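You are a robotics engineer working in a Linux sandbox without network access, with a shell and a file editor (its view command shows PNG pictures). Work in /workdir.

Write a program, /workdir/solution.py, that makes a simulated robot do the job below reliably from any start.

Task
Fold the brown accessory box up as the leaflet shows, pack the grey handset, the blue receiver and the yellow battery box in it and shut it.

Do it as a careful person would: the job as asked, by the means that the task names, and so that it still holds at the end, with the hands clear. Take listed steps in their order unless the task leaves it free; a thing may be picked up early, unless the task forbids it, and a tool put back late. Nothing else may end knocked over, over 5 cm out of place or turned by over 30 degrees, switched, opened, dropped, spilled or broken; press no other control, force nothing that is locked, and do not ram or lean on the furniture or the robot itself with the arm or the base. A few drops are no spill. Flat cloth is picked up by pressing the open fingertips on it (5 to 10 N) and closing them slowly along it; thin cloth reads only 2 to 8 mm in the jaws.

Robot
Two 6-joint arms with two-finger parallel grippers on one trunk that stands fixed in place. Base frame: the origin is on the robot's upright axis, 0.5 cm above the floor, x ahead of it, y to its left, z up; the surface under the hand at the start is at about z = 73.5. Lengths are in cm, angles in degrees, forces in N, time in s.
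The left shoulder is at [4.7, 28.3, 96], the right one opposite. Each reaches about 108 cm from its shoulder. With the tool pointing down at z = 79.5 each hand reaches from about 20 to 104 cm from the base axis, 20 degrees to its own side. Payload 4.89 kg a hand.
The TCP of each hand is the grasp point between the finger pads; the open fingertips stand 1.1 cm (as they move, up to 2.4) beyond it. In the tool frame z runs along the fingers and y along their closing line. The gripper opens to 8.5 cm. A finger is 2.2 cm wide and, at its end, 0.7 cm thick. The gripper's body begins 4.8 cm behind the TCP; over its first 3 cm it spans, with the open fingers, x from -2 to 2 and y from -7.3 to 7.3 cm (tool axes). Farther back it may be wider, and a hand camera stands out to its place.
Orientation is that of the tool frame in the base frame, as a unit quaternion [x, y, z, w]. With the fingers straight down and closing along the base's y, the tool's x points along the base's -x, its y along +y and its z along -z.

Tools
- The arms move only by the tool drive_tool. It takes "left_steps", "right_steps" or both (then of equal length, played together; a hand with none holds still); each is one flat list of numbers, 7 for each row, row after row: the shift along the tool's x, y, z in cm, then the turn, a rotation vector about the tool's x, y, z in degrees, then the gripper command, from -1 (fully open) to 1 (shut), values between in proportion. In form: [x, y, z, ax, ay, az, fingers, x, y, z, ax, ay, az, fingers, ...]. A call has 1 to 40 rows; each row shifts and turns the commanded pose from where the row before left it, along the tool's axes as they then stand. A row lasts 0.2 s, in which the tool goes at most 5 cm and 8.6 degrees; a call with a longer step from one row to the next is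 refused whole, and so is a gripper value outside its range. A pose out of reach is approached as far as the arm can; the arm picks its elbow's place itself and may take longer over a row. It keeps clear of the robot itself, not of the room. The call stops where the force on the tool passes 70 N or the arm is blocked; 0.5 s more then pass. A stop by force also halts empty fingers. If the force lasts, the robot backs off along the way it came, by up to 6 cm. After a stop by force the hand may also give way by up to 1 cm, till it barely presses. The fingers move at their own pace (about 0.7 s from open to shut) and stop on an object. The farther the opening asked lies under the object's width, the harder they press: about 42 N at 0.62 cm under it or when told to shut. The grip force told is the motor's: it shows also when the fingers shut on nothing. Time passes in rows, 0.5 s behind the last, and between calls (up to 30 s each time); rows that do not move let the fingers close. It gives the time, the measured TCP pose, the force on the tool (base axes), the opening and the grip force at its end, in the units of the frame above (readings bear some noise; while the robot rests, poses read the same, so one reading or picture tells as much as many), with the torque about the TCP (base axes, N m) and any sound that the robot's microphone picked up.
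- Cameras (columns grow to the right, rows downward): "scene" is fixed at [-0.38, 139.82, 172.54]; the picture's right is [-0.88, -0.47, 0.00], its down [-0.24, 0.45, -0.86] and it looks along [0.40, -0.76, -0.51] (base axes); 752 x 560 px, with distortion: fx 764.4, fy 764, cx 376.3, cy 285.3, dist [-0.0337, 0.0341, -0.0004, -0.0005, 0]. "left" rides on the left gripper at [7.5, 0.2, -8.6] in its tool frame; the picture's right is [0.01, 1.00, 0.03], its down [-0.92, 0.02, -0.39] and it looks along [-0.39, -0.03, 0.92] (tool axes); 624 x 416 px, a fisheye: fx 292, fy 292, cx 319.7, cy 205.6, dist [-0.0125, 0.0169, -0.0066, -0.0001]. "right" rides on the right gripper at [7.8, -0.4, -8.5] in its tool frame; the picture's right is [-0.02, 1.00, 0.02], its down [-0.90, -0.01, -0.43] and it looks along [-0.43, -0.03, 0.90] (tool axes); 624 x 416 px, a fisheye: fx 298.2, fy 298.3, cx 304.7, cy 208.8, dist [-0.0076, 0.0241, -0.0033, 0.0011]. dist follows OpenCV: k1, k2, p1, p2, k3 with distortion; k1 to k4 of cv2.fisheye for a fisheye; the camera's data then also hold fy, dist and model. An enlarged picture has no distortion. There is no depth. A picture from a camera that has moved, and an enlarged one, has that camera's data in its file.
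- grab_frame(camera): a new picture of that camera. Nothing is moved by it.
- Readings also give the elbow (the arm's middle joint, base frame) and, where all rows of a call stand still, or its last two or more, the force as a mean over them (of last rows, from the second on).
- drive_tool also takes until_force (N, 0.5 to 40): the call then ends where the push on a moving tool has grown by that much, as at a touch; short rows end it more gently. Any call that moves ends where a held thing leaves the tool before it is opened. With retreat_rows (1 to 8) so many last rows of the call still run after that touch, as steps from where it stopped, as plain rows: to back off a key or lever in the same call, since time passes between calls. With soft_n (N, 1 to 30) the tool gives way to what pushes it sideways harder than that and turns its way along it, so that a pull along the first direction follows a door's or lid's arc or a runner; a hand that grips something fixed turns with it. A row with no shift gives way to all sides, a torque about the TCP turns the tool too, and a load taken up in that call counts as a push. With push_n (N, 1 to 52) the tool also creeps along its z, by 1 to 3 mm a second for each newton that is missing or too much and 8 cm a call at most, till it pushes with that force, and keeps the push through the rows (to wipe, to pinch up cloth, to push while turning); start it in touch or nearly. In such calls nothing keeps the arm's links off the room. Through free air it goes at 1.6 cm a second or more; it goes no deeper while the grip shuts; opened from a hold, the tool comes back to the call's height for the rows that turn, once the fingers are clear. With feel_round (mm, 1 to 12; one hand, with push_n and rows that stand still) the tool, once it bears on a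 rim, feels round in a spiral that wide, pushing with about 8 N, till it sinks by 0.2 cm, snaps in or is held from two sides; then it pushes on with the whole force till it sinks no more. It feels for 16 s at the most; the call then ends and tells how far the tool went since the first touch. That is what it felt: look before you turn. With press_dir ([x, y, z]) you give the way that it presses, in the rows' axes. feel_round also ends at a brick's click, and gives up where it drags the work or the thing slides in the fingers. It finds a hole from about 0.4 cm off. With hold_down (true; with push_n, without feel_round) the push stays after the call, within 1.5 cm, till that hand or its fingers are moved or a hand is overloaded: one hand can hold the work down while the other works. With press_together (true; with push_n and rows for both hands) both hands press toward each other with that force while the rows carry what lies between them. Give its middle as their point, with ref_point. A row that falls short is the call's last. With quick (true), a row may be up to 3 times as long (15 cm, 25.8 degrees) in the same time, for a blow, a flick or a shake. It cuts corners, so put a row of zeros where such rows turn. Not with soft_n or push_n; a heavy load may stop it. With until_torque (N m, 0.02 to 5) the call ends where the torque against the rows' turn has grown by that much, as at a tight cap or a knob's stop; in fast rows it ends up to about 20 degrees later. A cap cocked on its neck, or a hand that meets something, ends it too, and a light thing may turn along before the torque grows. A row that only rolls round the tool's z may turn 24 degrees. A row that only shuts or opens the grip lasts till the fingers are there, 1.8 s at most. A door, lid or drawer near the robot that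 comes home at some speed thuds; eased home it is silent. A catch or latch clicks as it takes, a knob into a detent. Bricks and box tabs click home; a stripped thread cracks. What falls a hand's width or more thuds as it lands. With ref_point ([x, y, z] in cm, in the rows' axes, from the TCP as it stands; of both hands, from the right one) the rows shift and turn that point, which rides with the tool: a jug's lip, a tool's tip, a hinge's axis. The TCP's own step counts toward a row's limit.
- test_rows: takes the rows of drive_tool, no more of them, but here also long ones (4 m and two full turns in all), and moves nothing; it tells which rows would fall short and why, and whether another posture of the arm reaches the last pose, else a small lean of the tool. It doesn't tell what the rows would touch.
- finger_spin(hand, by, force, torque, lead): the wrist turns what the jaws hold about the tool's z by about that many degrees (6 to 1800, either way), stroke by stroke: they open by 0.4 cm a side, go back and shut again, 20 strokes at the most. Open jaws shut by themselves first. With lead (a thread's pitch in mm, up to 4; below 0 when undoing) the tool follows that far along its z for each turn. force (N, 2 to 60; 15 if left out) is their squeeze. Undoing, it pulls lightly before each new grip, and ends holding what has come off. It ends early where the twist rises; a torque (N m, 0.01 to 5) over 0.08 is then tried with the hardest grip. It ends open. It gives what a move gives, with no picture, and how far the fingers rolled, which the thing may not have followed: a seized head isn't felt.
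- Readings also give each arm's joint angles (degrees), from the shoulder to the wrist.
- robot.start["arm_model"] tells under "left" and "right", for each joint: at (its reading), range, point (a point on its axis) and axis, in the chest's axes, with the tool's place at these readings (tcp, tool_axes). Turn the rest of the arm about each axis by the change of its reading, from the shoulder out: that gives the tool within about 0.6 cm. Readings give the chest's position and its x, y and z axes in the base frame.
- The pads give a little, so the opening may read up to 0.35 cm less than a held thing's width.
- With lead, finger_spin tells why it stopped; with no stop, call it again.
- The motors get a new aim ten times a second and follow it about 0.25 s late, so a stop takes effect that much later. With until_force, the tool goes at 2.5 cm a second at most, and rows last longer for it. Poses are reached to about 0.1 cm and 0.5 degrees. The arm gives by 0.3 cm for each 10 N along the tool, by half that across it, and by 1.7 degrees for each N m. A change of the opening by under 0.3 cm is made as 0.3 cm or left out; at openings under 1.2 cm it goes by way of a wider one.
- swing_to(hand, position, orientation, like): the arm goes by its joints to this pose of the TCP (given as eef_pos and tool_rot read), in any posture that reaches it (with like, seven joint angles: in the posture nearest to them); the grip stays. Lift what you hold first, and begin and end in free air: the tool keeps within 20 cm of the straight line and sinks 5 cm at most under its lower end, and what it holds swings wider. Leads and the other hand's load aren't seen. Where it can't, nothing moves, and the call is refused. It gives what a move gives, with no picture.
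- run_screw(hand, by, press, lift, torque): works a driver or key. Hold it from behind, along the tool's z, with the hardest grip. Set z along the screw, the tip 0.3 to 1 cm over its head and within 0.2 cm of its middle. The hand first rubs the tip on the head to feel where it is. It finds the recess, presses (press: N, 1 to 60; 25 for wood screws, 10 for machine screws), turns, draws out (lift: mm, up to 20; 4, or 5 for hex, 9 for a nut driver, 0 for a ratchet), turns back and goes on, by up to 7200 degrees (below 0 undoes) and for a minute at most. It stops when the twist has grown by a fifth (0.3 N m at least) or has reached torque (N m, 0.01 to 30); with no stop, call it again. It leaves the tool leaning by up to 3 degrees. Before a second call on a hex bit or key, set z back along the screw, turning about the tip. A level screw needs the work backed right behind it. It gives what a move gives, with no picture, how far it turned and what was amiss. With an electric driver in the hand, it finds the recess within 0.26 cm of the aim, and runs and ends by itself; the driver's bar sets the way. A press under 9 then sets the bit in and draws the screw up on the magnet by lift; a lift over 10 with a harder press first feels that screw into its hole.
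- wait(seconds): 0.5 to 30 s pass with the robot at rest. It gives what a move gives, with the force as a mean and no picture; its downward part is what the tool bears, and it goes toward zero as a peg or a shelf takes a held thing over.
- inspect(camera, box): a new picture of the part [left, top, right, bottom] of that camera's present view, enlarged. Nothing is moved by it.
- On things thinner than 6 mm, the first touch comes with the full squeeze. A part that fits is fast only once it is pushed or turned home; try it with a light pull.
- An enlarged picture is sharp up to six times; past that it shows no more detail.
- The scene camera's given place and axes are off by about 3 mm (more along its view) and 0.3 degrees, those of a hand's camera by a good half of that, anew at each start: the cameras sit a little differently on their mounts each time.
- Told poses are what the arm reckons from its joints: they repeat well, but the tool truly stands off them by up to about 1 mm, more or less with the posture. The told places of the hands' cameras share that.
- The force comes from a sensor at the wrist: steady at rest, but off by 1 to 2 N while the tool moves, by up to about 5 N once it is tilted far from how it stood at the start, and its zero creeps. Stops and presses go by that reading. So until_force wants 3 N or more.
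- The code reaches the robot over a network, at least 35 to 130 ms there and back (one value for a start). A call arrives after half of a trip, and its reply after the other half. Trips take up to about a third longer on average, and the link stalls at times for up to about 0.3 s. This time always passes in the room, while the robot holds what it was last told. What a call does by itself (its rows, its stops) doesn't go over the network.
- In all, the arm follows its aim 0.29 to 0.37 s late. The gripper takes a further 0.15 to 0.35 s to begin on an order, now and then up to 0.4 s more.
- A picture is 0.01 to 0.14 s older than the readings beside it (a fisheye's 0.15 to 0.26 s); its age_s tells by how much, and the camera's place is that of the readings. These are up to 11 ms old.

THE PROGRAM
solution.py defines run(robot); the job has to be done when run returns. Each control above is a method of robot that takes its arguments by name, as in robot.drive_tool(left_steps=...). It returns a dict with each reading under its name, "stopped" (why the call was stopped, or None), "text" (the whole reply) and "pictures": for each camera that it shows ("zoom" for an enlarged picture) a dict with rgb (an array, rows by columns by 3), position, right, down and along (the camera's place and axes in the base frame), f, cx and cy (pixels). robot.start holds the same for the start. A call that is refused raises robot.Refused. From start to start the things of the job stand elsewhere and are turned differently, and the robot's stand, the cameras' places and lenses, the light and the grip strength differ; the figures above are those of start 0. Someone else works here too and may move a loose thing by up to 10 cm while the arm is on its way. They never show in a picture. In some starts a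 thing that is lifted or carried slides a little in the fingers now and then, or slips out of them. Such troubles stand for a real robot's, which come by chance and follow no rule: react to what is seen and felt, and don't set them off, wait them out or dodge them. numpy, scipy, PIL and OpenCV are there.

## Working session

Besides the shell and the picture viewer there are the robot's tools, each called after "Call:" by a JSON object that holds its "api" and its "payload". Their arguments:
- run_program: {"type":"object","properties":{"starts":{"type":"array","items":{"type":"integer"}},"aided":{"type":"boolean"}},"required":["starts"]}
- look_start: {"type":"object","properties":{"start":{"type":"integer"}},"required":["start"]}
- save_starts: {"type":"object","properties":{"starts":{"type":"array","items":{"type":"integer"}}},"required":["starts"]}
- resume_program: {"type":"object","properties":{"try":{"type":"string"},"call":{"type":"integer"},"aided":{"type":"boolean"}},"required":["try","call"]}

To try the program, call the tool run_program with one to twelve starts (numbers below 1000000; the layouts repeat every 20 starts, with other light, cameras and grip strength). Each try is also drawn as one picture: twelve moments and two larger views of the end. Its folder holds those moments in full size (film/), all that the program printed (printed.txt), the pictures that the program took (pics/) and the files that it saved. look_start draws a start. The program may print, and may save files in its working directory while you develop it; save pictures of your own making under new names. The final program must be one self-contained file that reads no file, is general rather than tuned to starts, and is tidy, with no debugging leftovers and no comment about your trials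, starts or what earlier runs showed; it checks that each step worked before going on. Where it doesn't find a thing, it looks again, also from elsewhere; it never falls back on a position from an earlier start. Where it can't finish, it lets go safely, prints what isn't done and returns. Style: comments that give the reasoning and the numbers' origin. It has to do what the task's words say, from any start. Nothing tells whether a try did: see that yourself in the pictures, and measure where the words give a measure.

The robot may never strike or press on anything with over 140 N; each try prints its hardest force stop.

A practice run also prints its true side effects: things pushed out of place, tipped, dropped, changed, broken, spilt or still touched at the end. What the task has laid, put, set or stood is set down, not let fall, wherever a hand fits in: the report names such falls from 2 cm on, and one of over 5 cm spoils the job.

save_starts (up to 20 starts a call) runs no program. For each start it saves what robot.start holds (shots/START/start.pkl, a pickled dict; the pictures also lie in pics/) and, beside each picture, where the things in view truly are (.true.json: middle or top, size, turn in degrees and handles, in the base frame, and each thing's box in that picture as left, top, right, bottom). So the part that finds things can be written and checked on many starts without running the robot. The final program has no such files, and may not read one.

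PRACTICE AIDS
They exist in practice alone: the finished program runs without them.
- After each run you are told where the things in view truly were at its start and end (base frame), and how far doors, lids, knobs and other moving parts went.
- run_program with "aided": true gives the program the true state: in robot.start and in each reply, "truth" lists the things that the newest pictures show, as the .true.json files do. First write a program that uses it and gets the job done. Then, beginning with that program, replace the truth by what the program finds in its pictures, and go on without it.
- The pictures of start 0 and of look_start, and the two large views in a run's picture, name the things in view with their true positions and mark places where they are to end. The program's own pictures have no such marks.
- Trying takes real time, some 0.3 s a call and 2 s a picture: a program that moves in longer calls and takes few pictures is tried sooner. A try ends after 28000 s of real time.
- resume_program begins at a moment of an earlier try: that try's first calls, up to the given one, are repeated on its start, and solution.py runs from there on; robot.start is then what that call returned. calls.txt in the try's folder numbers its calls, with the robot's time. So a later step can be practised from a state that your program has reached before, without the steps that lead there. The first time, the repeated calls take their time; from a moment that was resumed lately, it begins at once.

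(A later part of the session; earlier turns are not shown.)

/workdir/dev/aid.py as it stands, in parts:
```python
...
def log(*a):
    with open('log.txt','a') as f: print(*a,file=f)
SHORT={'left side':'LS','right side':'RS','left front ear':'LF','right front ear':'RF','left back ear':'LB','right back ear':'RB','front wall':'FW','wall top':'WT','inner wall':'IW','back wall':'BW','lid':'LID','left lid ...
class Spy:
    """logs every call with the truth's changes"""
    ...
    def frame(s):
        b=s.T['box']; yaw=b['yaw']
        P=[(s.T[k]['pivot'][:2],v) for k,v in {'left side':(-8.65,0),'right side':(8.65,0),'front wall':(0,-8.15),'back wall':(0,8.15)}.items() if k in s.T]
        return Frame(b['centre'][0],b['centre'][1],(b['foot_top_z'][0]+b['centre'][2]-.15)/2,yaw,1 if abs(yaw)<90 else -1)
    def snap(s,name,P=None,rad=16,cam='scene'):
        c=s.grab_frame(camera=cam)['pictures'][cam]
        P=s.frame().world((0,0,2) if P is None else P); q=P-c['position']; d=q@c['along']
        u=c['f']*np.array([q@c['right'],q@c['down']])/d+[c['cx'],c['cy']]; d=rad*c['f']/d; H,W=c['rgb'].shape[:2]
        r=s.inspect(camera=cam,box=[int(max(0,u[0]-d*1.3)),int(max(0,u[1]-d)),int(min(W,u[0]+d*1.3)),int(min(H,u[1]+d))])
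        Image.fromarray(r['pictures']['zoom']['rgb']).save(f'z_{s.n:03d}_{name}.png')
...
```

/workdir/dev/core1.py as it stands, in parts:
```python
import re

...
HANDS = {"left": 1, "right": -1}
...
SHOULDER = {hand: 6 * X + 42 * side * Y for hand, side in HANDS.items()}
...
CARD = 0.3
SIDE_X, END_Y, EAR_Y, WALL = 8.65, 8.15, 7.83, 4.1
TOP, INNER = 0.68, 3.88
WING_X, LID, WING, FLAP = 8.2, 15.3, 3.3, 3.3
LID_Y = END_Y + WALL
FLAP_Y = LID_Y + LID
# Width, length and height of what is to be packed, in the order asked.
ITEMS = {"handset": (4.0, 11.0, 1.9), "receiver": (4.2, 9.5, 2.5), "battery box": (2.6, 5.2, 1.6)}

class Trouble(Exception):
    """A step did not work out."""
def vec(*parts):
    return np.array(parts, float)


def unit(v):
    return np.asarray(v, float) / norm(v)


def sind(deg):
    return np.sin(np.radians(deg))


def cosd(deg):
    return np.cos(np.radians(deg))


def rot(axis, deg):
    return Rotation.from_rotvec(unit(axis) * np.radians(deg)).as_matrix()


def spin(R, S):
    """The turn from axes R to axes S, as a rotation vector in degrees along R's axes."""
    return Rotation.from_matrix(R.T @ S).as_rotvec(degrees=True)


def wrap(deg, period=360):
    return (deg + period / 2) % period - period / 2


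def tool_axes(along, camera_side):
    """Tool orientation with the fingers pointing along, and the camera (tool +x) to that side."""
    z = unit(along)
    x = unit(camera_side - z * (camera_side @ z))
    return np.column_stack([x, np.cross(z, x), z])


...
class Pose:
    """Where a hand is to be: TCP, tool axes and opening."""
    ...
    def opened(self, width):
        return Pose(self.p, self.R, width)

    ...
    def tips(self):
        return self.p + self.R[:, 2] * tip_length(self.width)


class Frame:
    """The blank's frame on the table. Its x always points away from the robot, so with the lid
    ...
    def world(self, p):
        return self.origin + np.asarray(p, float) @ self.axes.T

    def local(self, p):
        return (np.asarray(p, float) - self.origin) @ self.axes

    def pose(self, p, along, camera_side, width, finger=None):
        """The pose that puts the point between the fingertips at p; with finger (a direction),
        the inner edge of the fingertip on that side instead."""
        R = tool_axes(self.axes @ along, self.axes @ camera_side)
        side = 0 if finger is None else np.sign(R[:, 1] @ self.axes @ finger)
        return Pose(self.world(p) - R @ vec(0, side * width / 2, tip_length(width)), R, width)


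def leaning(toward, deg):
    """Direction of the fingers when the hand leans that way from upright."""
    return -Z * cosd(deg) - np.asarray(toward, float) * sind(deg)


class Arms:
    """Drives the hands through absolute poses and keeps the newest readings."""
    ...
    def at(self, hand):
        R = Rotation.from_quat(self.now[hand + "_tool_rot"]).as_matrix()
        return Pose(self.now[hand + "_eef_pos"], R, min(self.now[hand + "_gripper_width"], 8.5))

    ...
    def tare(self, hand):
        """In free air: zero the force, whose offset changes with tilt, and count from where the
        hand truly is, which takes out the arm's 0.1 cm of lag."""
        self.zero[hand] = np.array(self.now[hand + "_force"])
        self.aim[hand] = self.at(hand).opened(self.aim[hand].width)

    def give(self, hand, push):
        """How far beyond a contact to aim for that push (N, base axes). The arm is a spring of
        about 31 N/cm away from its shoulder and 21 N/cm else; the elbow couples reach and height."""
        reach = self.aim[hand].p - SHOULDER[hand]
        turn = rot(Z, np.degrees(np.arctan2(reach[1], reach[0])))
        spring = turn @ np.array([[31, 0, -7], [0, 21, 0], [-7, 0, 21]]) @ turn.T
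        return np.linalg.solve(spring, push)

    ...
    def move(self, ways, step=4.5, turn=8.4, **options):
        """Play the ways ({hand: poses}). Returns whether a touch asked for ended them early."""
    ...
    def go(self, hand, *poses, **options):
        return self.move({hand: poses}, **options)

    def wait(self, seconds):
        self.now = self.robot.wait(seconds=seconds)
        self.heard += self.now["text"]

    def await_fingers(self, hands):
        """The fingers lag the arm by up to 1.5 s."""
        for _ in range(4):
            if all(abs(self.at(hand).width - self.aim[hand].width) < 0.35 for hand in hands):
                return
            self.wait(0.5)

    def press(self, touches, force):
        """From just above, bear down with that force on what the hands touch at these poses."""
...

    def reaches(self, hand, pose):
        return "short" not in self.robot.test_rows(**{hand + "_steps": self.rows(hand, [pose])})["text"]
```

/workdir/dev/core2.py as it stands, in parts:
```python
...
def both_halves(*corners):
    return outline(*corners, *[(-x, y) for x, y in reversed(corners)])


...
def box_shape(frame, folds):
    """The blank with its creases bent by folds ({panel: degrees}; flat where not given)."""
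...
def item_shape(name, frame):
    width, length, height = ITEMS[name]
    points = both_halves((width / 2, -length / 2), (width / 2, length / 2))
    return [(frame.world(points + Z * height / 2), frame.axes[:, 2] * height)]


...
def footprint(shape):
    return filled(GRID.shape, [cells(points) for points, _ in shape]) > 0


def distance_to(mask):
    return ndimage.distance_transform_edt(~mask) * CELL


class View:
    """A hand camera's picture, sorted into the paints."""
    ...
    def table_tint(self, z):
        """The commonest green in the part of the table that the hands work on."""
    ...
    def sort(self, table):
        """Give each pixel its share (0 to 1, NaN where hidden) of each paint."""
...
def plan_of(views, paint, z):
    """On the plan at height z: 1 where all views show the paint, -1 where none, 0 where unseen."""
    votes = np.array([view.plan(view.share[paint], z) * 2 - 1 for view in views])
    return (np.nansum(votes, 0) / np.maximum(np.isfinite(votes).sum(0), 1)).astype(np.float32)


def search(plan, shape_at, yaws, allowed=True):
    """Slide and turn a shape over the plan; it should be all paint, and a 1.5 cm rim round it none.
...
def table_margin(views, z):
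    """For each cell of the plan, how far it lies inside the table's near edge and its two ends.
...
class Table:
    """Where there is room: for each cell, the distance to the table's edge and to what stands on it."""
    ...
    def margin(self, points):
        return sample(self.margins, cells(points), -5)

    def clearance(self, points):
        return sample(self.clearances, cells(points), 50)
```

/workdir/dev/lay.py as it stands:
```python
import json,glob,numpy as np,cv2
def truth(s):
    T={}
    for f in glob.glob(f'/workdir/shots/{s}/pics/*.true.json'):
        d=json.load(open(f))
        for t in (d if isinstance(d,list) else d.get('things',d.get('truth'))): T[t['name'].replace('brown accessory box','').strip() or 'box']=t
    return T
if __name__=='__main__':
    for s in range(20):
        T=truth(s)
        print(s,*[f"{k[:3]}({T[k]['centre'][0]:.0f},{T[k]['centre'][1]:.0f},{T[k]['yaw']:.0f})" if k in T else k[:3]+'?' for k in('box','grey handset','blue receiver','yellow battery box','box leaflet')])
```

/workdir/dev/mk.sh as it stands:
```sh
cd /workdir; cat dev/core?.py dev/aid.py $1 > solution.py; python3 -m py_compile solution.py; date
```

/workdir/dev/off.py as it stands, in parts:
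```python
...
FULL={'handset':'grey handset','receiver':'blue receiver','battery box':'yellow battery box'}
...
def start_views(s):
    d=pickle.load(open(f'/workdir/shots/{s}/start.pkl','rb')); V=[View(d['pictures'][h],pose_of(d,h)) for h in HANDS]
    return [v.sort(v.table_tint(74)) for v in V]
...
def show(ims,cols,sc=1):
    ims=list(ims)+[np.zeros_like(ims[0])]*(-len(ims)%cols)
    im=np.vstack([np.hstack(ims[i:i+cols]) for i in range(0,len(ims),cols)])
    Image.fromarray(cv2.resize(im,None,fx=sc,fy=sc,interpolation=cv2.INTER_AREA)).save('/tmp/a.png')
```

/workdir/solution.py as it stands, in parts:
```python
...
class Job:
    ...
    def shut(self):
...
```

```bash
cd /workdir && cp dev/core3.py dev/core3_v2.txt && python3 - <<'E'
s=open('dev/core1.py').read()
s=s[:s.index("\n    def reaches")]
s=s.replace('''    def pose(self, p, along''','''    def toward(self, other, part):
        """The frame part of the way to the other one, turning about the blank's middle."""
        yaw = self.yaw + wrap(other.yaw - self.yaw) * part
        middle = self.world(MIDDLE) * (1 - part) + other.world(MIDDLE) * part
        return Frame(*(middle - rot(Z, yaw) @ MIDDLE), yaw, self.mirror)

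    def pose(self, p, along''').replace("FLAP_Y = LID_Y + LID\n","FLAP_Y = LID_Y + LID\nMIDDLE = 7 * Y\n")
s=s.replace('''def leaning(''','''def blank_frame(x, y, z, yaw):
    return Frame(x, y, z, yaw, 1 if cosd(yaw) > 0 else -1)


def overreach(hand, pose):
    """By how much the pose is too far off. The wrist, 24 cm behind the TCP, gets 91 cm from the
    shoulder; 2 cm short of that the arm is no longer stretched out."""
    return max(norm((pose.p - 24 * pose.R[:, 2] - SHOULDER[hand])[:2]) - 89, 0)


def leaning(''')
open('dev/core1.py','w').write(s)
E
cat > dev/core3.py <<'E'


# ---------------------------------------------------------------------------------------------
# Room to work. The blank is folded lying across in front of the robot, one hand at each end.
# Where fingertips are set on the table beside it, what it covers, and what the hands sweep low down:
LANDINGS = vec((-14.3, -3.6, 0), (-14.3, -1.4, 0), (-13, 20.4, 0), (-13, 22.6, 0), (0, -18.5, 0), (0, 32.5, 0))
HULL = both_halves((8.2, -17), (12.75, -12), (12.75, 11), (11.5, 25.5), (6.6, 31))[::3]
ROOM = both_halves((8, -24), (13.5, -12), (15.2, -4), (15.2, -1), (13.2, 11), (14, 20), (14, 23), (7, 33))[::3]


def lack(values, wanted):
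    return max(wanted - np.min(values), 0)


def room_left(points, start, goal):
    """How far points lie outside all that is swept by sliding the blank to the goal and folding it."""
    areas = [(start.toward(goal, part), (14, 25.5)) for part in (0.2, 0.4, 0.6, 0.8)] + [(goal, (16.3, 27.5))]
    outside = [(abs(frame.local(points) - MIDDLE)[..., :2] - half).max(-1) for frame, half in areas]
    rolling_hand = (abs(goal.local(points) - (-3, -20, 0))[..., :2] - (7, 6)).max(-1)
    return np.min(outside + [rolling_hand], 0)


def in_the_way(items, start, goal):
    return [name for name, frame in items.items() if room_left(item_shape(name, frame)[0][0], start, goal).min() < 0]


def working_place(table, items, box):
    """Where best to fold; the blank's own frame if that is about as good as any."""
    straight = 90 - 90 * box.mirror

    def awkwardness(frame):
        far_side = frame.pose((13.6, -2.5, 0), leaning(X, 4), Y, 0)
        cramped = (lack(table.margin(frame.world(LANDINGS)), 1.5) ** 2 + lack(table.clearance(frame.world(ROOM)), 2) ** 2
                   + overreach("right" if box.mirror > 0 else "left", far_side + 2 * X) ** 2)
        # Both arms are at ease with the floor 63 cm ahead and 4 cm toward the hand that rolls the front.
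        return 2 * cramped + norm(vec(frame.origin[0] - 63, frame.origin[1] * box.mirror + 4, wrap(frame.yaw - straight)) / 5) ** 2

    def with_the_way(frame):
        swept = [table.clearance(box.toward(frame, part).world(HULL)) for part in (0.25, 0.5, 0.75)]
        return awkwardness(frame) + 3 * lack(swept, 1) + 1.5 * len(in_the_way(items, box, frame))

    frames = [Frame(x, y * box.mirror, box.origin[2], straight + turn, box.mirror)
              for x in np.arange(56, 73, 0.7) for y in range(-16, 7, 2) for turn in range(-12, 13, 2)]
    best = min(sorted(frames, key=awkwardness)[:250], key=with_the_way)
    return box if with_the_way(box) < with_the_way(best) + 0.7 else best


def parking_place(table, items, name, start, goal):
    """The nearest spot where an item is out of the way and easy to take again."""
    item, radius = items[name], norm(ITEMS[name][:2]) / 2
    rooms = [room_left(GRID, start, goal) - 3, table.margins - 3, table.clearances - 8,
             82 - norm(abs(GRID) - SHOULDER["left"], axis=2)]
    rooms += [distance_to(footprint(item_shape(other, items[other]))) - 4.5 for other in items if other != name]
    cost = norm((GRID - item.origin)[..., :2], axis=2) + 30 * np.maximum(radius - np.min(rooms, 0), 0)
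    return Frame(*GRID.reshape(-1, 3)[cost.argmin(), :2], item.origin[2], 0)


# How each item is taken and where it goes: the grip's span, the direction in its own frame that the
# fingers' sides face, and its spot in the box. Each is laid with the jaws closing along the box's y,
# which leaves 1.5 cm or more for each finger; the battery box is taken by its ends for that.
PACKING = {"handset": (4.0, Y, (-1.2, 3.7)), "receiver": (4.2, Y, (-1.8, -2.6)), "battery box": (5.2, X, (5.4, -2.3))}
TIPS_UP = 0.45


def best_grip(table, name, item, hand):
    """Upright with the camera toward the robot if it can be; else turned round or leaning, to
    keep off the leaflet or to reach. A lean across the jaws tips the item, so it is the last resort."""
    span, along, _ = PACKING[name]

    def grip(way, pitch, roll):
        p = Z * (TIPS_UP + 1.1 * abs(sind(pitch)) + (span / 2 + 1.7) * abs(sind(roll)))
        return item.pose(p, rot(along, roll) @ leaning(way * along, pitch), way * along, span)

    def awkwardness(choice):
        pose = grip(*choice)
        bulk = vec((10, 2, -9), (10, -2, -9), (-5.5, 0, -10), (0, 7, -3), (0, -7, -3)) @ pose.R.T + pose.p
        return (abs(choice[1]) / 8 + abs(choice[2]) / 2.5 + pose.R[0, 0] + 50 * (pose.R[0, 0] > 0.6)
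                + 5 * overreach(hand, pose) + 2 * lack(table.clearance(bulk), 2.5))

    choice = min(product((1, -1), (0, 10, -10, 20, -20), (0, 4, -4, 8, -8, 12, -12)), key=awkwardness)
    return grip(*choice), choice[1]


class Job:
    def __init__(self, robot):
        self.robot, self.arms = robot, Arms(robot)
        self.tints, self.items, self.folds = {}, {}, {}
        self.box = self.table = None
        # The table's height as the task tells it, until it has been seen and felt.
        self.z = 73.5

    # ----- Moving about -----
    @property
    def front(self):
        """The hand at the front wall's end of the blank."""
        return "right" if self.box.mirror > 0 else "left"

    @property
    def back(self):
        return "left" if self.box.mirror > 0 else "right"

    def outward(self, hand):
        return Y if hand == self.back else -Y

    def upright(self, x, y, height, camera_side=-X):
        return Frame(x, y, self.z, 0).pose(Z * height, -Z, camera_side, 8.5)

    def raised(self, pose, height):
        return pose + Z * max(0, self.z + height - pose.tips[2])

    def hover(self, goals, height=7.0):
        """Up, and across to over the goals, at a height that clears the box's 4.4 cm walls."""
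        ways = {}
        for hand, goal in goals.items():
            here, there = self.raised(self.arms.aim[hand], height), self.raised(goal, height)
            # The last joint can't go round, so the camera swings by way of the robot's side.
            swings = here.R[1, 0] * there.R[1, 0] < 0 and here.R[0, 0] + there.R[0, 0] > -0.3
            between = Pose((here.p + there.p) / 2, tool_axes(-Z, -X), there.width) if swings else here
            ways[hand] = [here, between, there]
        self.arms.move(ways)
        self.arms.await_fingers(goals)

    def travel(self, goals, height=7.0, check=False):
        """Hover and come down to the goals; with check, only if the box is still seen in its place."""
        self.hover(goals, height)
        if check:
            self.confirm_box(self.look())
        self.arms.move({hand: [goal + Z * min(1.5, (self.arms.aim[hand].p - goal.p)[2]), goal] for hand, goal in goals.items()})

    def stand_aside(self, *hands):
        self.hover({hand: self.upright(55, 36 * HANDS[hand], 20) for hand in hands}, 20)

    def let_go(self):
        """Loosen the fingers where they are, and lift them out."""
        arms = self.arms
        poses = {hand: arms.at(hand) for hand in HANDS}
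        poses = {hand: pose.opened(min(pose.width + 0.8, 8.5)) + Z * 0.2 for hand, pose in poses.items()}
        arms.move({hand: [pose] for hand, pose in poses.items()})
        arms.await_fingers(HANDS)
        arms.move({hand: [self.raised(pose, 20)] for hand, pose in poses.items()}, step=2)

    # ----- Looking -----
    def look(self, hands=HANDS):
        # The pictures are a quarter of a second old, so the arms must have been still that long.
        self.arms.wait(0.5)
        views = []
        for hand in hands:
            view = View(self.robot.grab_frame(camera=hand)["pictures"][hand], self.arms.at(hand))
            if hand not in self.tints:
                self.tints[hand] = view.table_tint(self.z)
            views.append(view.sort(self.tints[hand]))
        return views

    def look_around(self):
        """Ever more views of the table, from well above the 27 cm high leaflet."""
        views = []
        for x, y in ((56, 16), (72, 34), (82, 16), (62, 52)):
            self.hover({hand: self.upright(x, y * side, 37) for hand, side in HANDS.items()}, 30)
            views += self.look()
            if len(views) > 2:
                yield views

    def spot_item(self, name, views, allowed):
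        """Look for an item in the allowed cells; it is noted if it is there."""
        plan = plan_of(views, name, self.z + ITEMS[name][2] / 2)
        x, y, yaw, score = search(plan, lambda frame: item_shape(name, frame), range(0, 180, 10), allowed)
        found, match = fit(views, name, lambda p: item_shape(name, Frame(*p)), (x, y, self.z, yaw), (1, 1, 0.05, 8))
        log('  item', name, found, round(score, 2), round(match, 2))
        if score > 0.45 and match > 0.5:
            self.items[name] = Frame(*found[:2], self.z, found[3])
            return True
        return False

    def survey(self):
        for views in self.look_around():
            x, y, yaw, score = search(plan_of(views, "card", self.z), lambda frame: box_shape(frame, {}), range(0, 360, 4))
            found, match = fit(views, "card", lambda p: box_shape(Frame(*p), {}), (x, y, self.z, yaw), (1, 1, 1, 3))
            log('  blank', found, round(score, 2), round(match, 2))
            if score < 0.5 or match < 0.5:
                continue
            self.box, self.z = blank_frame(*found), found[2]
            on_table = table_margin(views, self.z) > 0
            if all([self.spot_item(name, views, on_table) for name in ITEMS]):
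                loose = box_shape(self.box, {}) + [item_shape(name, self.items[name])[0] for name in ITEMS]
                self.table = Table(views, self.z, loose)
                return
        raise Trouble("the blank and the three items were not all found")

    def fit_box(self, views, start):
        found, match = fit(views, "card", lambda p: box_shape(blank_frame(p[0], p[1], self.z, p[2]), self.folds), start, (1, 1, 3))
        return blank_frame(found[0], found[1], self.z, found[2]), match

    def locate_box(self, height=20):
        """Measure the box's place from over its two ends. Returns the views."""
        x, y, _ = self.box.world(MIDDLE)
        self.hover({hand: self.upright(min(x, 68), y + 14 * side, height, side * Y) for hand, side in HANDS.items()}, height)
        views = self.look()
        *start, _ = search(plan_of(views, "card", self.z), lambda frame: box_shape(frame, self.folds),
                           self.box.yaw + np.arange(-24, 25, 3))
        self.box, match = self.fit_box(views, start)
        log('  box match', round(match, 2))
        return views

    def confirm_box(self, views):
        box, match = self.fit_box(views, (*self.box.origin[:2], self.box.yaw))
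        log('  confirm', box.origin - self.box.origin, round(box.yaw - self.box.yaw, 2), round(match, 2))

    def feel_table(self):
        """The cameras give the table's height to 0.3 cm, which is all of the card's thickness."""
        hand = self.front
        touch = Frame(*self.box.origin, 0).pose(Z * CARD, -Z, HANDS[hand] * Y, 0)
        self.travel({hand: touch + Z * 1.2}, check=True)
        self.arms.press({hand: touch + Z * 0.2}, 5)
        self.z = self.box.origin[2] = self.arms.at(hand).tips[2] - CARD
        for item in self.items.values():
            item.origin[2] = self.z

    # ----- Carrying the items -----
    def way_out(self, hand, pose):
        """The nearest pose toward the shoulder where the hand can turn clear of the leaflet."""
        toward = unit((SHOULDER[hand] - pose.p) * vec(1, 1, 0))
        poses = [pose + toward * length for length in range(0, 28, 3)]
        return next((pose for pose in poses if self.table.clearance(pose.p)[0] > 14), poses[-1])

    def holds(self, hand, span):
        return self.arms.now[hand + "_grasp_force"] > 5 and abs(self.arms.at(hand).width - span) < 0.4

    def pick(self, name, hand):
        """Returns by how much the hand leans toward its camera, holding the item level."""
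        arms, item, span = self.arms, self.items[name], PACKING[name][0]
        over = self.raised(best_grip(self.table, name, item, hand)[0].opened(8.5), 8)
        self.hover({hand: self.way_out(hand, over)})
        arms.go(hand, over)
        if not self.spot_item(name, self.look([hand]), norm((GRID - item.origin)[..., :2], axis=2) < 3):
            raise Trouble(f"the {name} is no longer where it was")
        grip, pitch = best_grip(self.table, name, self.items[name], hand)
        ready = grip.opened(span + 2)
        if norm(spin(over.R, grip.R)) > 30:
            arms.go(hand, self.way_out(hand, over))
            self.hover({hand: self.way_out(hand, ready)})
        self.hover({hand: ready}, 3.5)
        if arms.go(hand, ready, until_force=8):
            raise Trouble(f"the fingers met something on the way round the {name}")
        # 0.3 cm under its width is the jaws' lightest grip, 20 N.
        arms.go(hand, grip.opened(span - 0.3), grip.opened(span - 0.3))
        arms.await_fingers([hand])
        if not self.holds(hand, span):
            raise Trouble(f"the fingers did not get hold of the {name}")
        return pitch

    def carry(self, name, hand, pitch, place, height):
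        """Take the held item, that high over the table, to a frame's origin and set it down."""
        arms, (span, along, _) = self.arms, PACKING[name]
        goal = place.pose(Z * (TIPS_UP + 1.1 * abs(sind(pitch))), leaning(-X, pitch), -X, span).opened(span - 0.3)
        height += goal.tips[2] - place.origin[2]
        lifted = self.raised(arms.aim[hand], height)
        for way in ([lifted], [self.way_out(hand, lifted), self.raised(goal, height)]):
            arms.go(hand, *way, step=3)
            if not self.holds(hand, span):
                raise Trouble(f"the {name} slipped out of the fingers")
        self.look([hand])
        arms.go(hand, goal + Z * 0.6, until_force=6) or arms.go(hand, goal + Z * -0.6, step=0.15, until_force=4)
        log('  set down', arms.at(hand).p - goal.p, arms.force(hand))
        if arms.at(hand).p[2] > goal.p[2] + 1.3:
            raise Trouble(f"the {name} came down on something")
        free = arms.at(hand).opened(span + 0.6)
        arms.go(hand, free)
        arms.await_fingers([hand])
        arms.go(hand, self.raised(free, 8), step=2.5)
        self.items[name] = Frame(*place.origin, place.yaw + 90 * along[1])

    def move_item(self, name, place, height):
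        hand = "left" if self.items[name].origin[1] + place.origin[1] / 2 > 0 else "right"
        self.stand_aside(*HANDS)
        self.carry(name, hand, self.pick(name, hand), place, height)

    # ----- Making room -----
    def slide(self, goal):
        """Slide the blank under the fingertips of both hands, one on its floor and one on its lid."""
        arms, box = self.arms, self.box

        def merit(points):
            there = np.vstack([frame.world(points) for frame in (box, goal)])
            apart = abs(there[0, 1] - there[1, 1])
            return (min(apart, 24) - 5 * lack(self.table.margin(there), 4) - 2 * lack(self.table.clearance(there), 9)
                    - 0.1 * abs(np.array(points)[:, 0]).sum())

        points = max(product([(x, -2, CARD) for x in (-5, 0, 5)], list(product((-5, 0, 5), (16, 20, 23), [CARD]))), key=merit)

        def fingers(frame):
            return {hand: frame.pose(p, -Z, -X, 4.5) for hand, p in zip((self.front, self.back), points)}

        self.travel({hand: pose + Z for hand, pose in fingers(box).items()}, check=True)
        arms.press(fingers(box), 8)
        way = [fingers(box.toward(goal, part)) for part in (0.25, 0.5, 0.75, 1.08)]
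        arms.move({hand: [poses[hand] + arms.give(hand, -8 * Z) for poses in way] for hand in HANDS}, step=1.2, turn=4)
        self.box = goal

    def make_room(self):
        """The fingertips creep on the card as it slides, so this takes a few rounds."""
        for _ in range(7):
            goal = working_place(self.table, self.items, self.box)
            log('  goal', goal.origin, goal.yaw, in_the_way(self.items, self.box, goal))
            for name in in_the_way(self.items, self.box, goal):
                self.move_item(name, parking_place(self.table, self.items, name, self.box, goal), 3.2)
            if goal is self.box:
                return
            self.slide(goal)
            self.locate_box()
        raise Trouble("the blank could not be slid to where there is room to fold it")

    # ----- Folding -----
    def hold_pose(self, hand, p):
        """The shut fingers on a point, leaning 30 degrees out of the other hand's way."""
        out = self.outward(hand)
        return self.box.pose(p + Z * 0.5, leaning(out, 30), out, 0)

    def hold(self, holder, y, force, hand, start):
        """One hand comes to hold the blank down at that y, the other to where its work starts."""
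        touch = self.hold_pose(holder, vec(0, y, CARD))
        self.travel({holder: touch + Z * 0.8, hand: start}, check=True)
        self.arms.press({holder: touch}, force)

    def peel_pose(self, hand, p, out, width=8.5):
        """The open hand with one pad's lower edge at p, facing against out. It leans 4 degrees so
        that the card's edge rides up the pad rather than under it."""
        side = self.outward(hand) if out[0] else -X
        return self.box.pose(p, leaning(out, 4), side, width, finger=out)

    def peel_start(self, hand, hinge, out, length):
        return self.peel_pose(hand, hinge + out * (length + 0.8) + Z * 0.8, out)

    def peel(self, hand, hinge, out, length, angle=75, push=18):
        """Raise a flat panel by its cut edge. No finger fits under it, but a pad that presses on the
        edge with 18 N has friction enough for the crease, which resists with about 13 N cm."""
        arms, box = self.arms, self.box
        inward, edge = box.axes @ -out, hinge * vec(1, 1, 0) + out * length
        beside, against = self.peel_pose(hand, edge + out * 0.8, out), self.peel_pose(hand, edge, out)
        arms.press({hand: beside}, 2.5)
        down = arms.aim[hand].p - beside.p
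        arms.go(hand, against + down + arms.give(hand, inward * push * 0.6), step=0.6)
        for _ in range(3):
            missing = 0.9 * push + arms.force(hand) @ inward
            if abs(missing) < 0.3 * push:
                break
            arms.go(hand, arms.aim[hand] + arms.give(hand, inward * missing))
        # Where the edge was felt corrects where it was seen.
        slip = inward * ((arms.at(hand).p - against.p) @ inward)
        way = []
        for a in np.r_[0, 3, np.linspace(8, angle, 7)]:
            radial, tangent = out * cosd(a) + Z * sind(a), Z * cosd(a) - out * sind(a)
            load = box.axes @ (tangent * 13 / length - radial * push)
            way.append(self.peel_pose(hand, hinge + radial * length - tangent * 0.1, out) + slip + arms.give(hand, load))
        arms.go(hand, *way, step=1.5)
        log('   down', down, 'slip', slip, 'F', arms.force(hand))

    def crease(self, hand, hinge, out, length, angle, force, seconds):
        """Get the pad behind a peeled panel and bend it over to that angle. The card springs back
        to half of it, or to 0.6 of it after being held there for 5 s."""
        arms = self.arms
        width = 8.5 if out[0] else 3.5

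        def pad(p):
            return self.peel_pose(hand, hinge + p, out, width)

        arms.go(hand, self.peel_pose(hand, hinge + out + Z * (length + 1.2), out),
                pad(out * (length + 1) + Z * (length + 0.5)), pad(out * (length + 0.8) + Z * 0.3), step=2.5)
        way = [pad(out * (length * cosd(a) + 0.1) + Z * max(0.3, length * sind(a) - 1.3)) for a in (25, 45, 65, 85)]
        for a in np.linspace(100, angle, 4):
            radial, tangent = out * cosd(a) + Z * sind(a), Z * cosd(a) - out * sind(a)
            way.append(pad(radial * (length - 1.1) - tangent * CARD / 2)
                       + arms.give(hand, self.box.axes @ tangent * (force if a == angle else 4)))
        arms.go(hand, *way)
        if seconds:
            arms.wait(seconds)
        arms.go(hand, way[-2], way[-4], way[2], way[2] + Z * 3)

    def fold_sides(self, names):
        for name in names:
            out = PANELS[name][1]
            panel = self.front, out * SIDE_X + vec(0, -2.5, CARD / 2), out, WALL
            if name == names[0]:
                # The blank must not slide under the peel's push, so it is held with twice that.
                self.hold(self.back, 3.5, 36, self.front, self.peel_start(*panel))
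            else:
                self.travel({self.front: self.peel_start(*panel)})
            self.peel(*panel)
            self.crease(*panel, 160, 14, 5)

    def fold_ears(self, names):
        """Shut fingers sweep each ear round its upright crease to 150 degrees, 3 cm out from it."""
        holding = None
        for name in names:
            side, end = PANELS[PANELS[name][0]][1], PANELS[name][1]
            hand, holder = (self.back, self.front) if end[1] > 0 else (self.front, self.back)
            hinge, way = side * (SIDE_X + CARD / 2) + end * EAR_Y + Z, []
            for a in np.linspace(-55, 150, 11):
                along, behind = end * cosd(a) - side * sind(a), end * sind(a) + side * cosd(a)
                # How far the pair of fingers, pads or backs, stands out toward the ear.
                half = max(abs(behind) @ (0.7, 1.1, 0), abs(behind) @ (1.3, 0.7, 0))
                way.append(self.box.pose(hinge + along * 3.0 + behind * (half + CARD / 2), -Z, end, 0))
            if holder != holding:
                self.hold(holder, -3.5 * end[1], 15, hand, way[0])
                holding = holder
            else:
                self.travel({hand: way[0]})
            self.arms.go(hand, *way)
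            self.arms.wait(4)
            self.arms.go(hand, *way[-2:-7:-1], way[-6] + Z * 5)

    def roll_front(self, names):
        """Stand the front wall up, roll its inner half over the ears and press the tabs home."""
        arms, hand = self.arms, self.front
        hinge = vec(0, -LID_Y - TOP, CARD / 2)
        panel = hand, hinge, -Y, INNER

        def lead(y, z, lean, width=4.4):
            return self.box.pose((-4.5, y, z), leaning(-Y, lean), -X, width, finger=Y)

        self.hold(self.back, 2.5, 30, hand, self.peel_start(*panel))
        self.peel(*panel, angle=82)
        # Shut, leaning fingers get under the raised end and scoop the whole strip upright.
        arms.go(hand, self.peel_pose(hand, hinge - Y + Z * (INNER + 1.5), -Y),
                self.peel_pose(hand, hinge - Y * 10 + Z * (INNER + 1.5), -Y), lead(-18.5, 6, 45, 0))
        arms.await_fingers([hand])
        arms.go(hand, lead(-18, 1.3, 45, 0))
        arms.go(hand, *[lead(-END_Y - 6.6 * cosd(a), CARD / 2 + 6.6 * sind(a), 45 + a / 10, 0 if a < 50 else 4.4)
                        for a in (10, 25, 40, 55, 70, 85)])
        arms.await_fingers([hand])
        # One finger leads the inner half over and down while the other comes to back the outer half,
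        # till the jaws pinch the double wall upright to its 0.95 cm.
        for stage in ((-7.0, 6.7, 55), (-5.9, 6.3, 54), (-5.2, 5.4, 42), (-4.8, 4.3, 34), (-5.0, 3.0, 19, 3.6),
                      (-5.9, 2.2, 9, 2.5), (-6.8, 1.9, 0, 1.55), (-7.4, 1.5, 0, 0.9)):
            arms.go(hand, lead(*stage))
            arms.await_fingers([hand])
        top = self.hold_pose(self.back, vec(6, -7.7, 4.0))
        self.travel({self.back: top + Z * 1.5})
        arms.tare(self.back)
        for force in (0, 10, 20, 30, 40):
            arms.go(self.back, top + arms.give(self.back, -force * Z), step=0.6)
        arms.go(self.back, top + Z * 3)
        arms.go(hand, arms.aim[hand].opened(3), arms.aim[hand].opened(3) + Z * 5)

    def fold_lid_edges(self, names):
        """The wings have to stand square to pass the sides. The flap is bent only till it rests at
        50 degrees: it then bears on the front wall from inside, and that holds the lid shut."""
        for name in names:
            out = PANELS[name][1]
            hinge = vec(0, FLAP_Y, CARD / 2) if name == "flap" else out * WING_X + vec(0, 21.5, CARD / 2)
            panel = self.back, hinge, out, WING
            if name == names[0]:
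                self.hold(self.front, 14, 38, self.back, self.peel_start(*panel))
            else:
                self.travel({self.back: self.peel_start(*panel)})
            self.peel(*panel)
            self.crease(*panel, *((100, 5, 0) if name == "flap" else (165, 5, 5)))

    # ----- Shutting -----
    def raise_lid(self):
        """Lift the lid by its near wing, then push it over from behind so that the creases take a set.
        The tray would tip up with it, so the other hand bears on the far wall."""
        arms, box, hand = self.arms, self.box, self.back
        foot = vec(0, END_Y, CARD / 2)

        def on_wing(angle, width):
            back, lid = rot(X, angle), rot(X, angle * 1.25)
            p = foot + back @ Y * WALL + lid @ vec(-WING_X, 9.5, 1.3)
            return box.pose(p, lid @ leaning(Y, 45), lid @ -Y, width)

        def behind(hinge, r, a, lean):
            """The shut fingers' leading edge on the lid's outer face, r from the hinge."""
            p = hinge + rot(X, a) @ vec(0, r, -CARD / 2)
            edge = 1.1 * vec(0, cosd(lean), -sind(lean)) * np.clip((180 - a - lean) / 20, -1, 1)
            return box.pose(p + edge, leaning(Y, lean), -Y, 0)

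        rim = self.hold_pose(self.front, vec(SIDE_X, -2, WALL + CARD / 2))
        self.travel({hand: on_wing(0, 3), self.front: rim + Z}, check=True)
        arms.press({self.front: rim}, 12)
        arms.go(hand, on_wing(0, 0))
        arms.go(hand, *[on_wing(a, 0) for a in np.linspace(0, 60, 11)])
        arms.go(hand, *[on_wing(a, 0) for a in np.linspace(54, 30, 5)])
        arms.go(hand, on_wing(30, 3))
        arms.await_fingers([hand])
        arms.go(hand, on_wing(30, 3) + Z * 10)
        self.look([hand])
        self.travel({hand: behind(foot, 23, 13, 55)}, 12)
        arms.go(hand, behind(foot, 17.5, 15, 55))
        arms.go(hand, *[behind(foot, 17.5, a, 55) for a in (35, 50, 65, 80, 95)],
                *[behind(foot + Z * WALL, 13, a, 50) for a in (110, 125)], step=2.5)
        arms.wait(4)
        arms.go(hand, *[behind(foot, 17, a, 55) for a in (100, 85, 70, 50)], behind(foot, 24, 45, 55))

    def tuck(self):
        """One open hand takes the lid down with one finger and keeps the back wall upright with the
        other; the second hand pushes the flap in behind the front wall. The lid's angle counts from
        lying open (0) to shut (180)."""
        arms, box, hand = self.arms, self.box, self.back
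        hinge = vec(0, END_Y, CARD / 2 + WALL)

        def on_lid(a, r):
            return hinge + rot(X, a) @ vec(0, r, -CARD / 2)

        def upper(p, lean):
            return box.pose(p, leaning(Y, lean), -X, 8.5, finger=-Y)

        def clamp(a):
            low = vec(0, END_Y + CARD / 2 + 0.1, 3.5)
            p = min((on_lid(a, r) for r in np.arange(6, 9, 0.02)), key=lambda p: abs(norm(p - low) - 8.5))
            return upper(p, np.degrees(np.arcsin((p[2] - low[2]) / 8.5)))

        def facing(p):
            return box.pose(p - 1.1 * vec(0, cosd(40), sind(40)), leaning(-Y, 40), -Y, 0)

        def on_flap(a, flap, r=2.05):
            # Under the push the lid and the arms give way by 0.45 cm.
            return facing(hinge + rot(X, a) @ Y * LID + rot(X, a + flap) @ vec(0, r, -CARD / 2) + 0.45 * Y)

        # The front hand first stands before the box, which would else slide off from the lid's push.
        stop, away = facing(vec(0, -END_Y - CARD / 2, 3.6)), box.axes @ -Y
        self.hover({self.front: stop + away, hand: upper((0, 26, 18), 52)})
        self.confirm_box(self.look())
        arms.move({self.front: [stop + away, stop], hand: [upper((0, 21, 13), 52), upper((0, 16, 10), 52)]})
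        arms.go(hand, upper((0, 9, 11.3), 52), upper(on_lid(115, 7.8), 52))
        for a in (135, 150, 160):
            if arms.go(hand, clamp(a), until_force=12):
                raise Trouble("a wing caught on a side wall")
        arms.go(self.front, stop + away * 3, stop + away * 3 + Z * 5)
        self.look([self.front])
        for flap in (50, 70, 88, 103):
            arms.go(self.front, on_flap(162, flap))
        for a, flap in ((163, 103), (166, 102), (169, 101)):
            arms.move({hand: [clamp(a)], self.front: [on_flap(a, flap, 1.9 - (a - 163) / 12)]})
        arms.go(hand, clamp(172))
        arms.go(self.front, arms.aim[self.front] + away * 4)
        for a in (176, 179):
            arms.go(hand, clamp(a))
        arms.wait(5)
        arms.go(hand, clamp(178) + -away, clamp(178) + (Z * 8 - away), step=1)
E
sed -i 's/^import re$/import re\nfrom itertools import product/' dev/core1.py
cat > dev/t4.py <<'E'
from off import *
ims=[]
for s in map(int,sys.argv[1:]):
    V=start_views(s)+start_views(s+20); T=truth(s); b=T['box']; z=b['foot_top_z'][0]
    for v in V[2:]: v.eye=v.eye+Z*(z-truth(s+20)['box']['foot_top_z'][0])
    box=blank_frame(*b['centre'][:2],z,b['yaw']); items={k:Frame(*T[n]['centre'][:2],z,T[n]['yaw']) for k,n in FULL.items()}
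    t0=time.time(); tb=Table(V,z,box_shape(box,{})+[item_shape(k,f)[0] for k,f in items.items()]); t1=time.time()
    g=working_place(tb,items,box); t2=time.time(); w=in_the_way(items,box,g)
    im=np.zeros(GRID.shape,np.uint8); im[tb.margins>0]=(0,90,0); im[tb.clearances==0]=(130,130,130); im[footprint(box_shape(box,{}))]=(110,70,30)
    im[footprint(box_shape(g,{}))]+=np.uint8((90,50,20))
    for k,f in items.items(): im[footprint(item_shape(k,f))]=(255,255,255)
    for k in w: items[k]=parking_place(tb,items,k,box,g); im[footprint(item_shape(k,items[k]))]=(255,0,255)
    print(s,g.origin[:2],g.yaw,g is box,w,f'{tb.margin(g.world(LANDINGS)).min():.1f} {tb.clearance(g.world(ROOM)).min():.1f}'); ims.append(im[::-1,::-1])
print(t1-t0,t2-t1)
show(ims,5,1)
E
python3 dev/t4.py $(seq 0 19)
```

```text
0 [63. -4.] 0 False [] 1.9 8.2
1 [67.2  6. ] 180 False [] 1.7 5.6
2 [67.9 -1.8] -1.0 True ['receiver'] 2.8 2.8
3 [65.8  2. ] 0 False ['handset'] 1.8 8.2
4 [68.6 -4. ] 0 False ['handset'] 1.8 5.2
5 [63.  2.] 0 False ['battery box'] 3.7 3.6
6 [70. -4.] 2 False ['receiver'] 0.4 1.9
7 [58.8  0. ] 0 False ['battery box'] 0.7 1.8
8 [63. -2.] 0 False ['battery box'] 4.4 8.2
9 [63.  4.] 180 False ['receiver', 'battery box'] 1.6 6.0
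10 [63. -4.] 8 False ['handset'] 1.1 1.7
11 [68.6 -4. ] 0 False [] 1.7 5.7
12 [64.4 -4. ] 0 False ['battery box'] 1.8 7.8
13 [ 66.5 -12. ] -4 False ['receiver'] 0.5 1.2
14 [63.  8.] 180 False ['handset', 'battery box'] 4.0 9.1
15 [63. -4.] 0 False [] 2.0 9.7
16 [63. -4.] 0 False [] 2.4 7.6
17 [63. -4.] 0 False ['battery box'] 4.8 2.1
18 [64.4  4. ] 178 False ['battery box'] 1.1 1.9
19 [70.7 -6. ] 0 False [] 1.2 2.6
0.15566802024841309 0.5078160762786865
```

View /tmp/a.png

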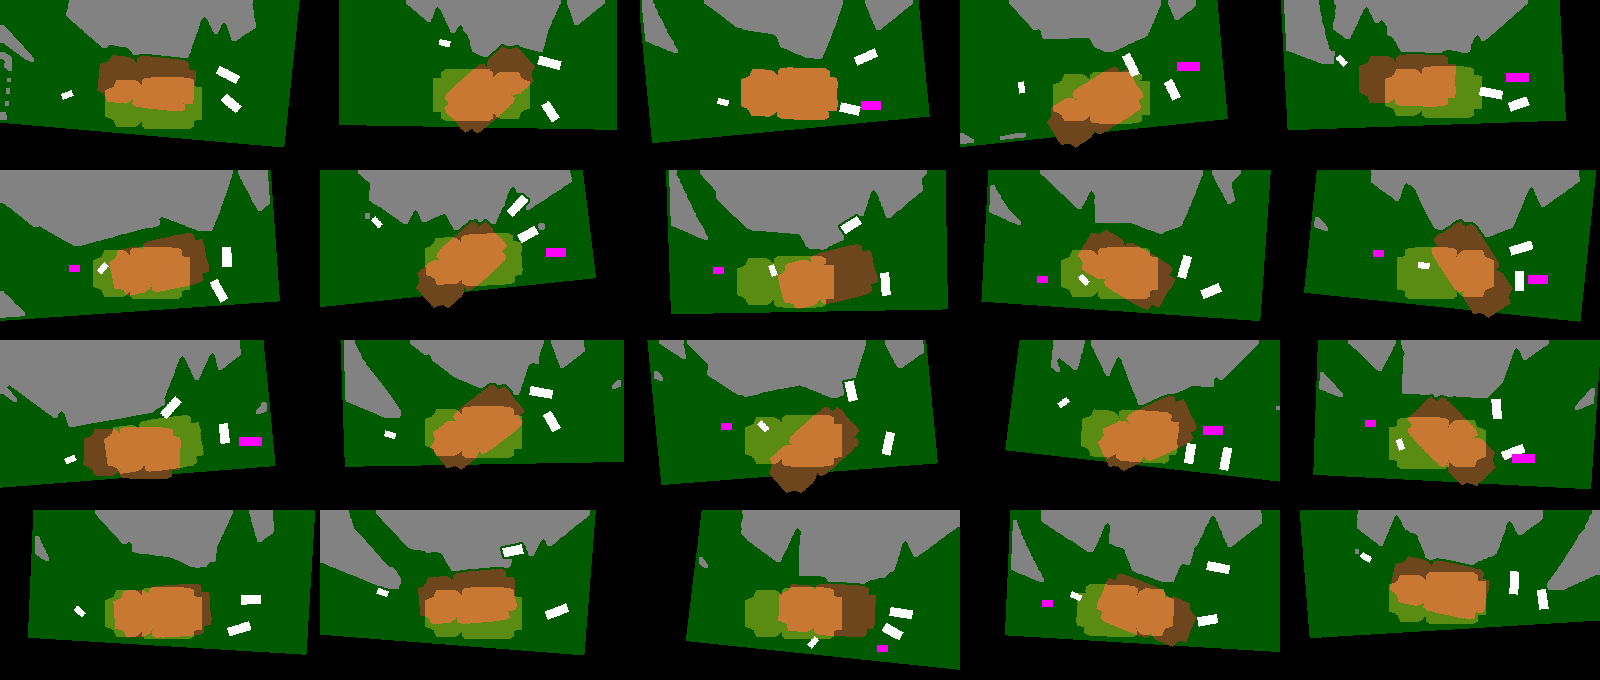

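```bash
cd /workdir && cat >> dev/aid.py <<'E'
import pickle,traceback
FULL={'handset':'grey handset','receiver':'blue receiver','battery box':'yellow battery box'}
class DevJob(Job):
    def __init__(s,robot):
        s.spy=Spy(robot); s.looks=[]; super().__init__(s.spy)
    def look(s,hands=HANDS):
        V=super().look(hands); who=[f.name for f in traceback.extract_stack() if f.name not in('look','travel','hold','<lambda>')][-1]
        s.looks.append(dict(n=s.spy.n,who=who,hands=list(hands),now={k:v for k,v in s.arms.now.items() if k not in('pictures','truth')},T=dict(s.spy.T),folds=dict(s.folds),z=s.z,tints=dict(s.tints),
            box=s.box and (*s.box.origin,s.box.yaw),items={k:(*f.origin,f.yaw) for k,f in s.items.items()}))
        pickle.dump(s.looks,open('looks.pkl','wb')); return V
    def err(s,tag):
        if 'box' in s.spy.T:
            t=s.spy.frame(); log(f'== {s.spy.n} {s.arms.now["t"]:.0f}s',tag,'at',t.origin[:2],t.yaw,'err',s.box.origin-t.origin,round(wrap(s.box.yaw-t.yaw),1),' '.join(f"{v}{s.spy.T[k]['now']:.0f}" for k,v in SHORT.items() if k in s.spy.T and abs(s.spy.T[k]['now'])>1))
        else: log(f'== {s.spy.n} {s.arms.now["t"]:.0f}s',tag,s.box.origin,round(s.box.yaw,1))
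    def locate_box(s,*a,**k):
        r=super().locate_box(*a,**k); s.err('located'); return r
E
cat > dev/m3.py <<'E'
def run(robot):
    job=DevJob(robot)
    try:
        job.survey(); job.err('survey'); job.locate_box(); job.feel_table(); job.err('felt'); job.make_room()
        ears=[f'{s} {e} ear' for e in('front','back') for s in('far','near')]
        for f,folds in ((job.fold_sides,{'near side':88,'far side':88}),(job.fold_ears,dict.fromkeys(ears,86)),(job.roll_front,dict.fromkeys(('front','top','inner','near side','far side'),90)),(job.fold_lid_edges,{'far wing':92,'near wing':92,'flap':47})):
            f(list(folds)); job.folds.update(folds); job.locate_box()
        for name in ITEMS:
            b=job.box; job.move_item(name,Frame(*b.world((*PACKING[name][2],CARD)),wrap(b.yaw,180)),4.9)
        job.locate_box(); job.raise_lid(); job.folds.update(back=46,lid=16); job.locate_box(26); job.tuck(); job.folds.update(back=90,lid=90,flap=90); job.locate_box(); job.spy.snap('end')
    except Exception as e:
        log('TROUBLE',job.spy.n,e,'' if isinstance(e,Trouble) else traceback.format_exc()); job.spy.snap('trouble')
E
cat > dev/sum.sh <<'E'
cd /workdir; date; for d in $(ls -d runs/*|tail -${1:-1}); do echo "#### $d"; grep -v '^[0-9]' $d/log.txt | grep -E "${2:-.}" | cut -c1-230; done
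E
sh dev/mk.sh dev/m3.py
```

```text
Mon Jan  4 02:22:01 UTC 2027
```

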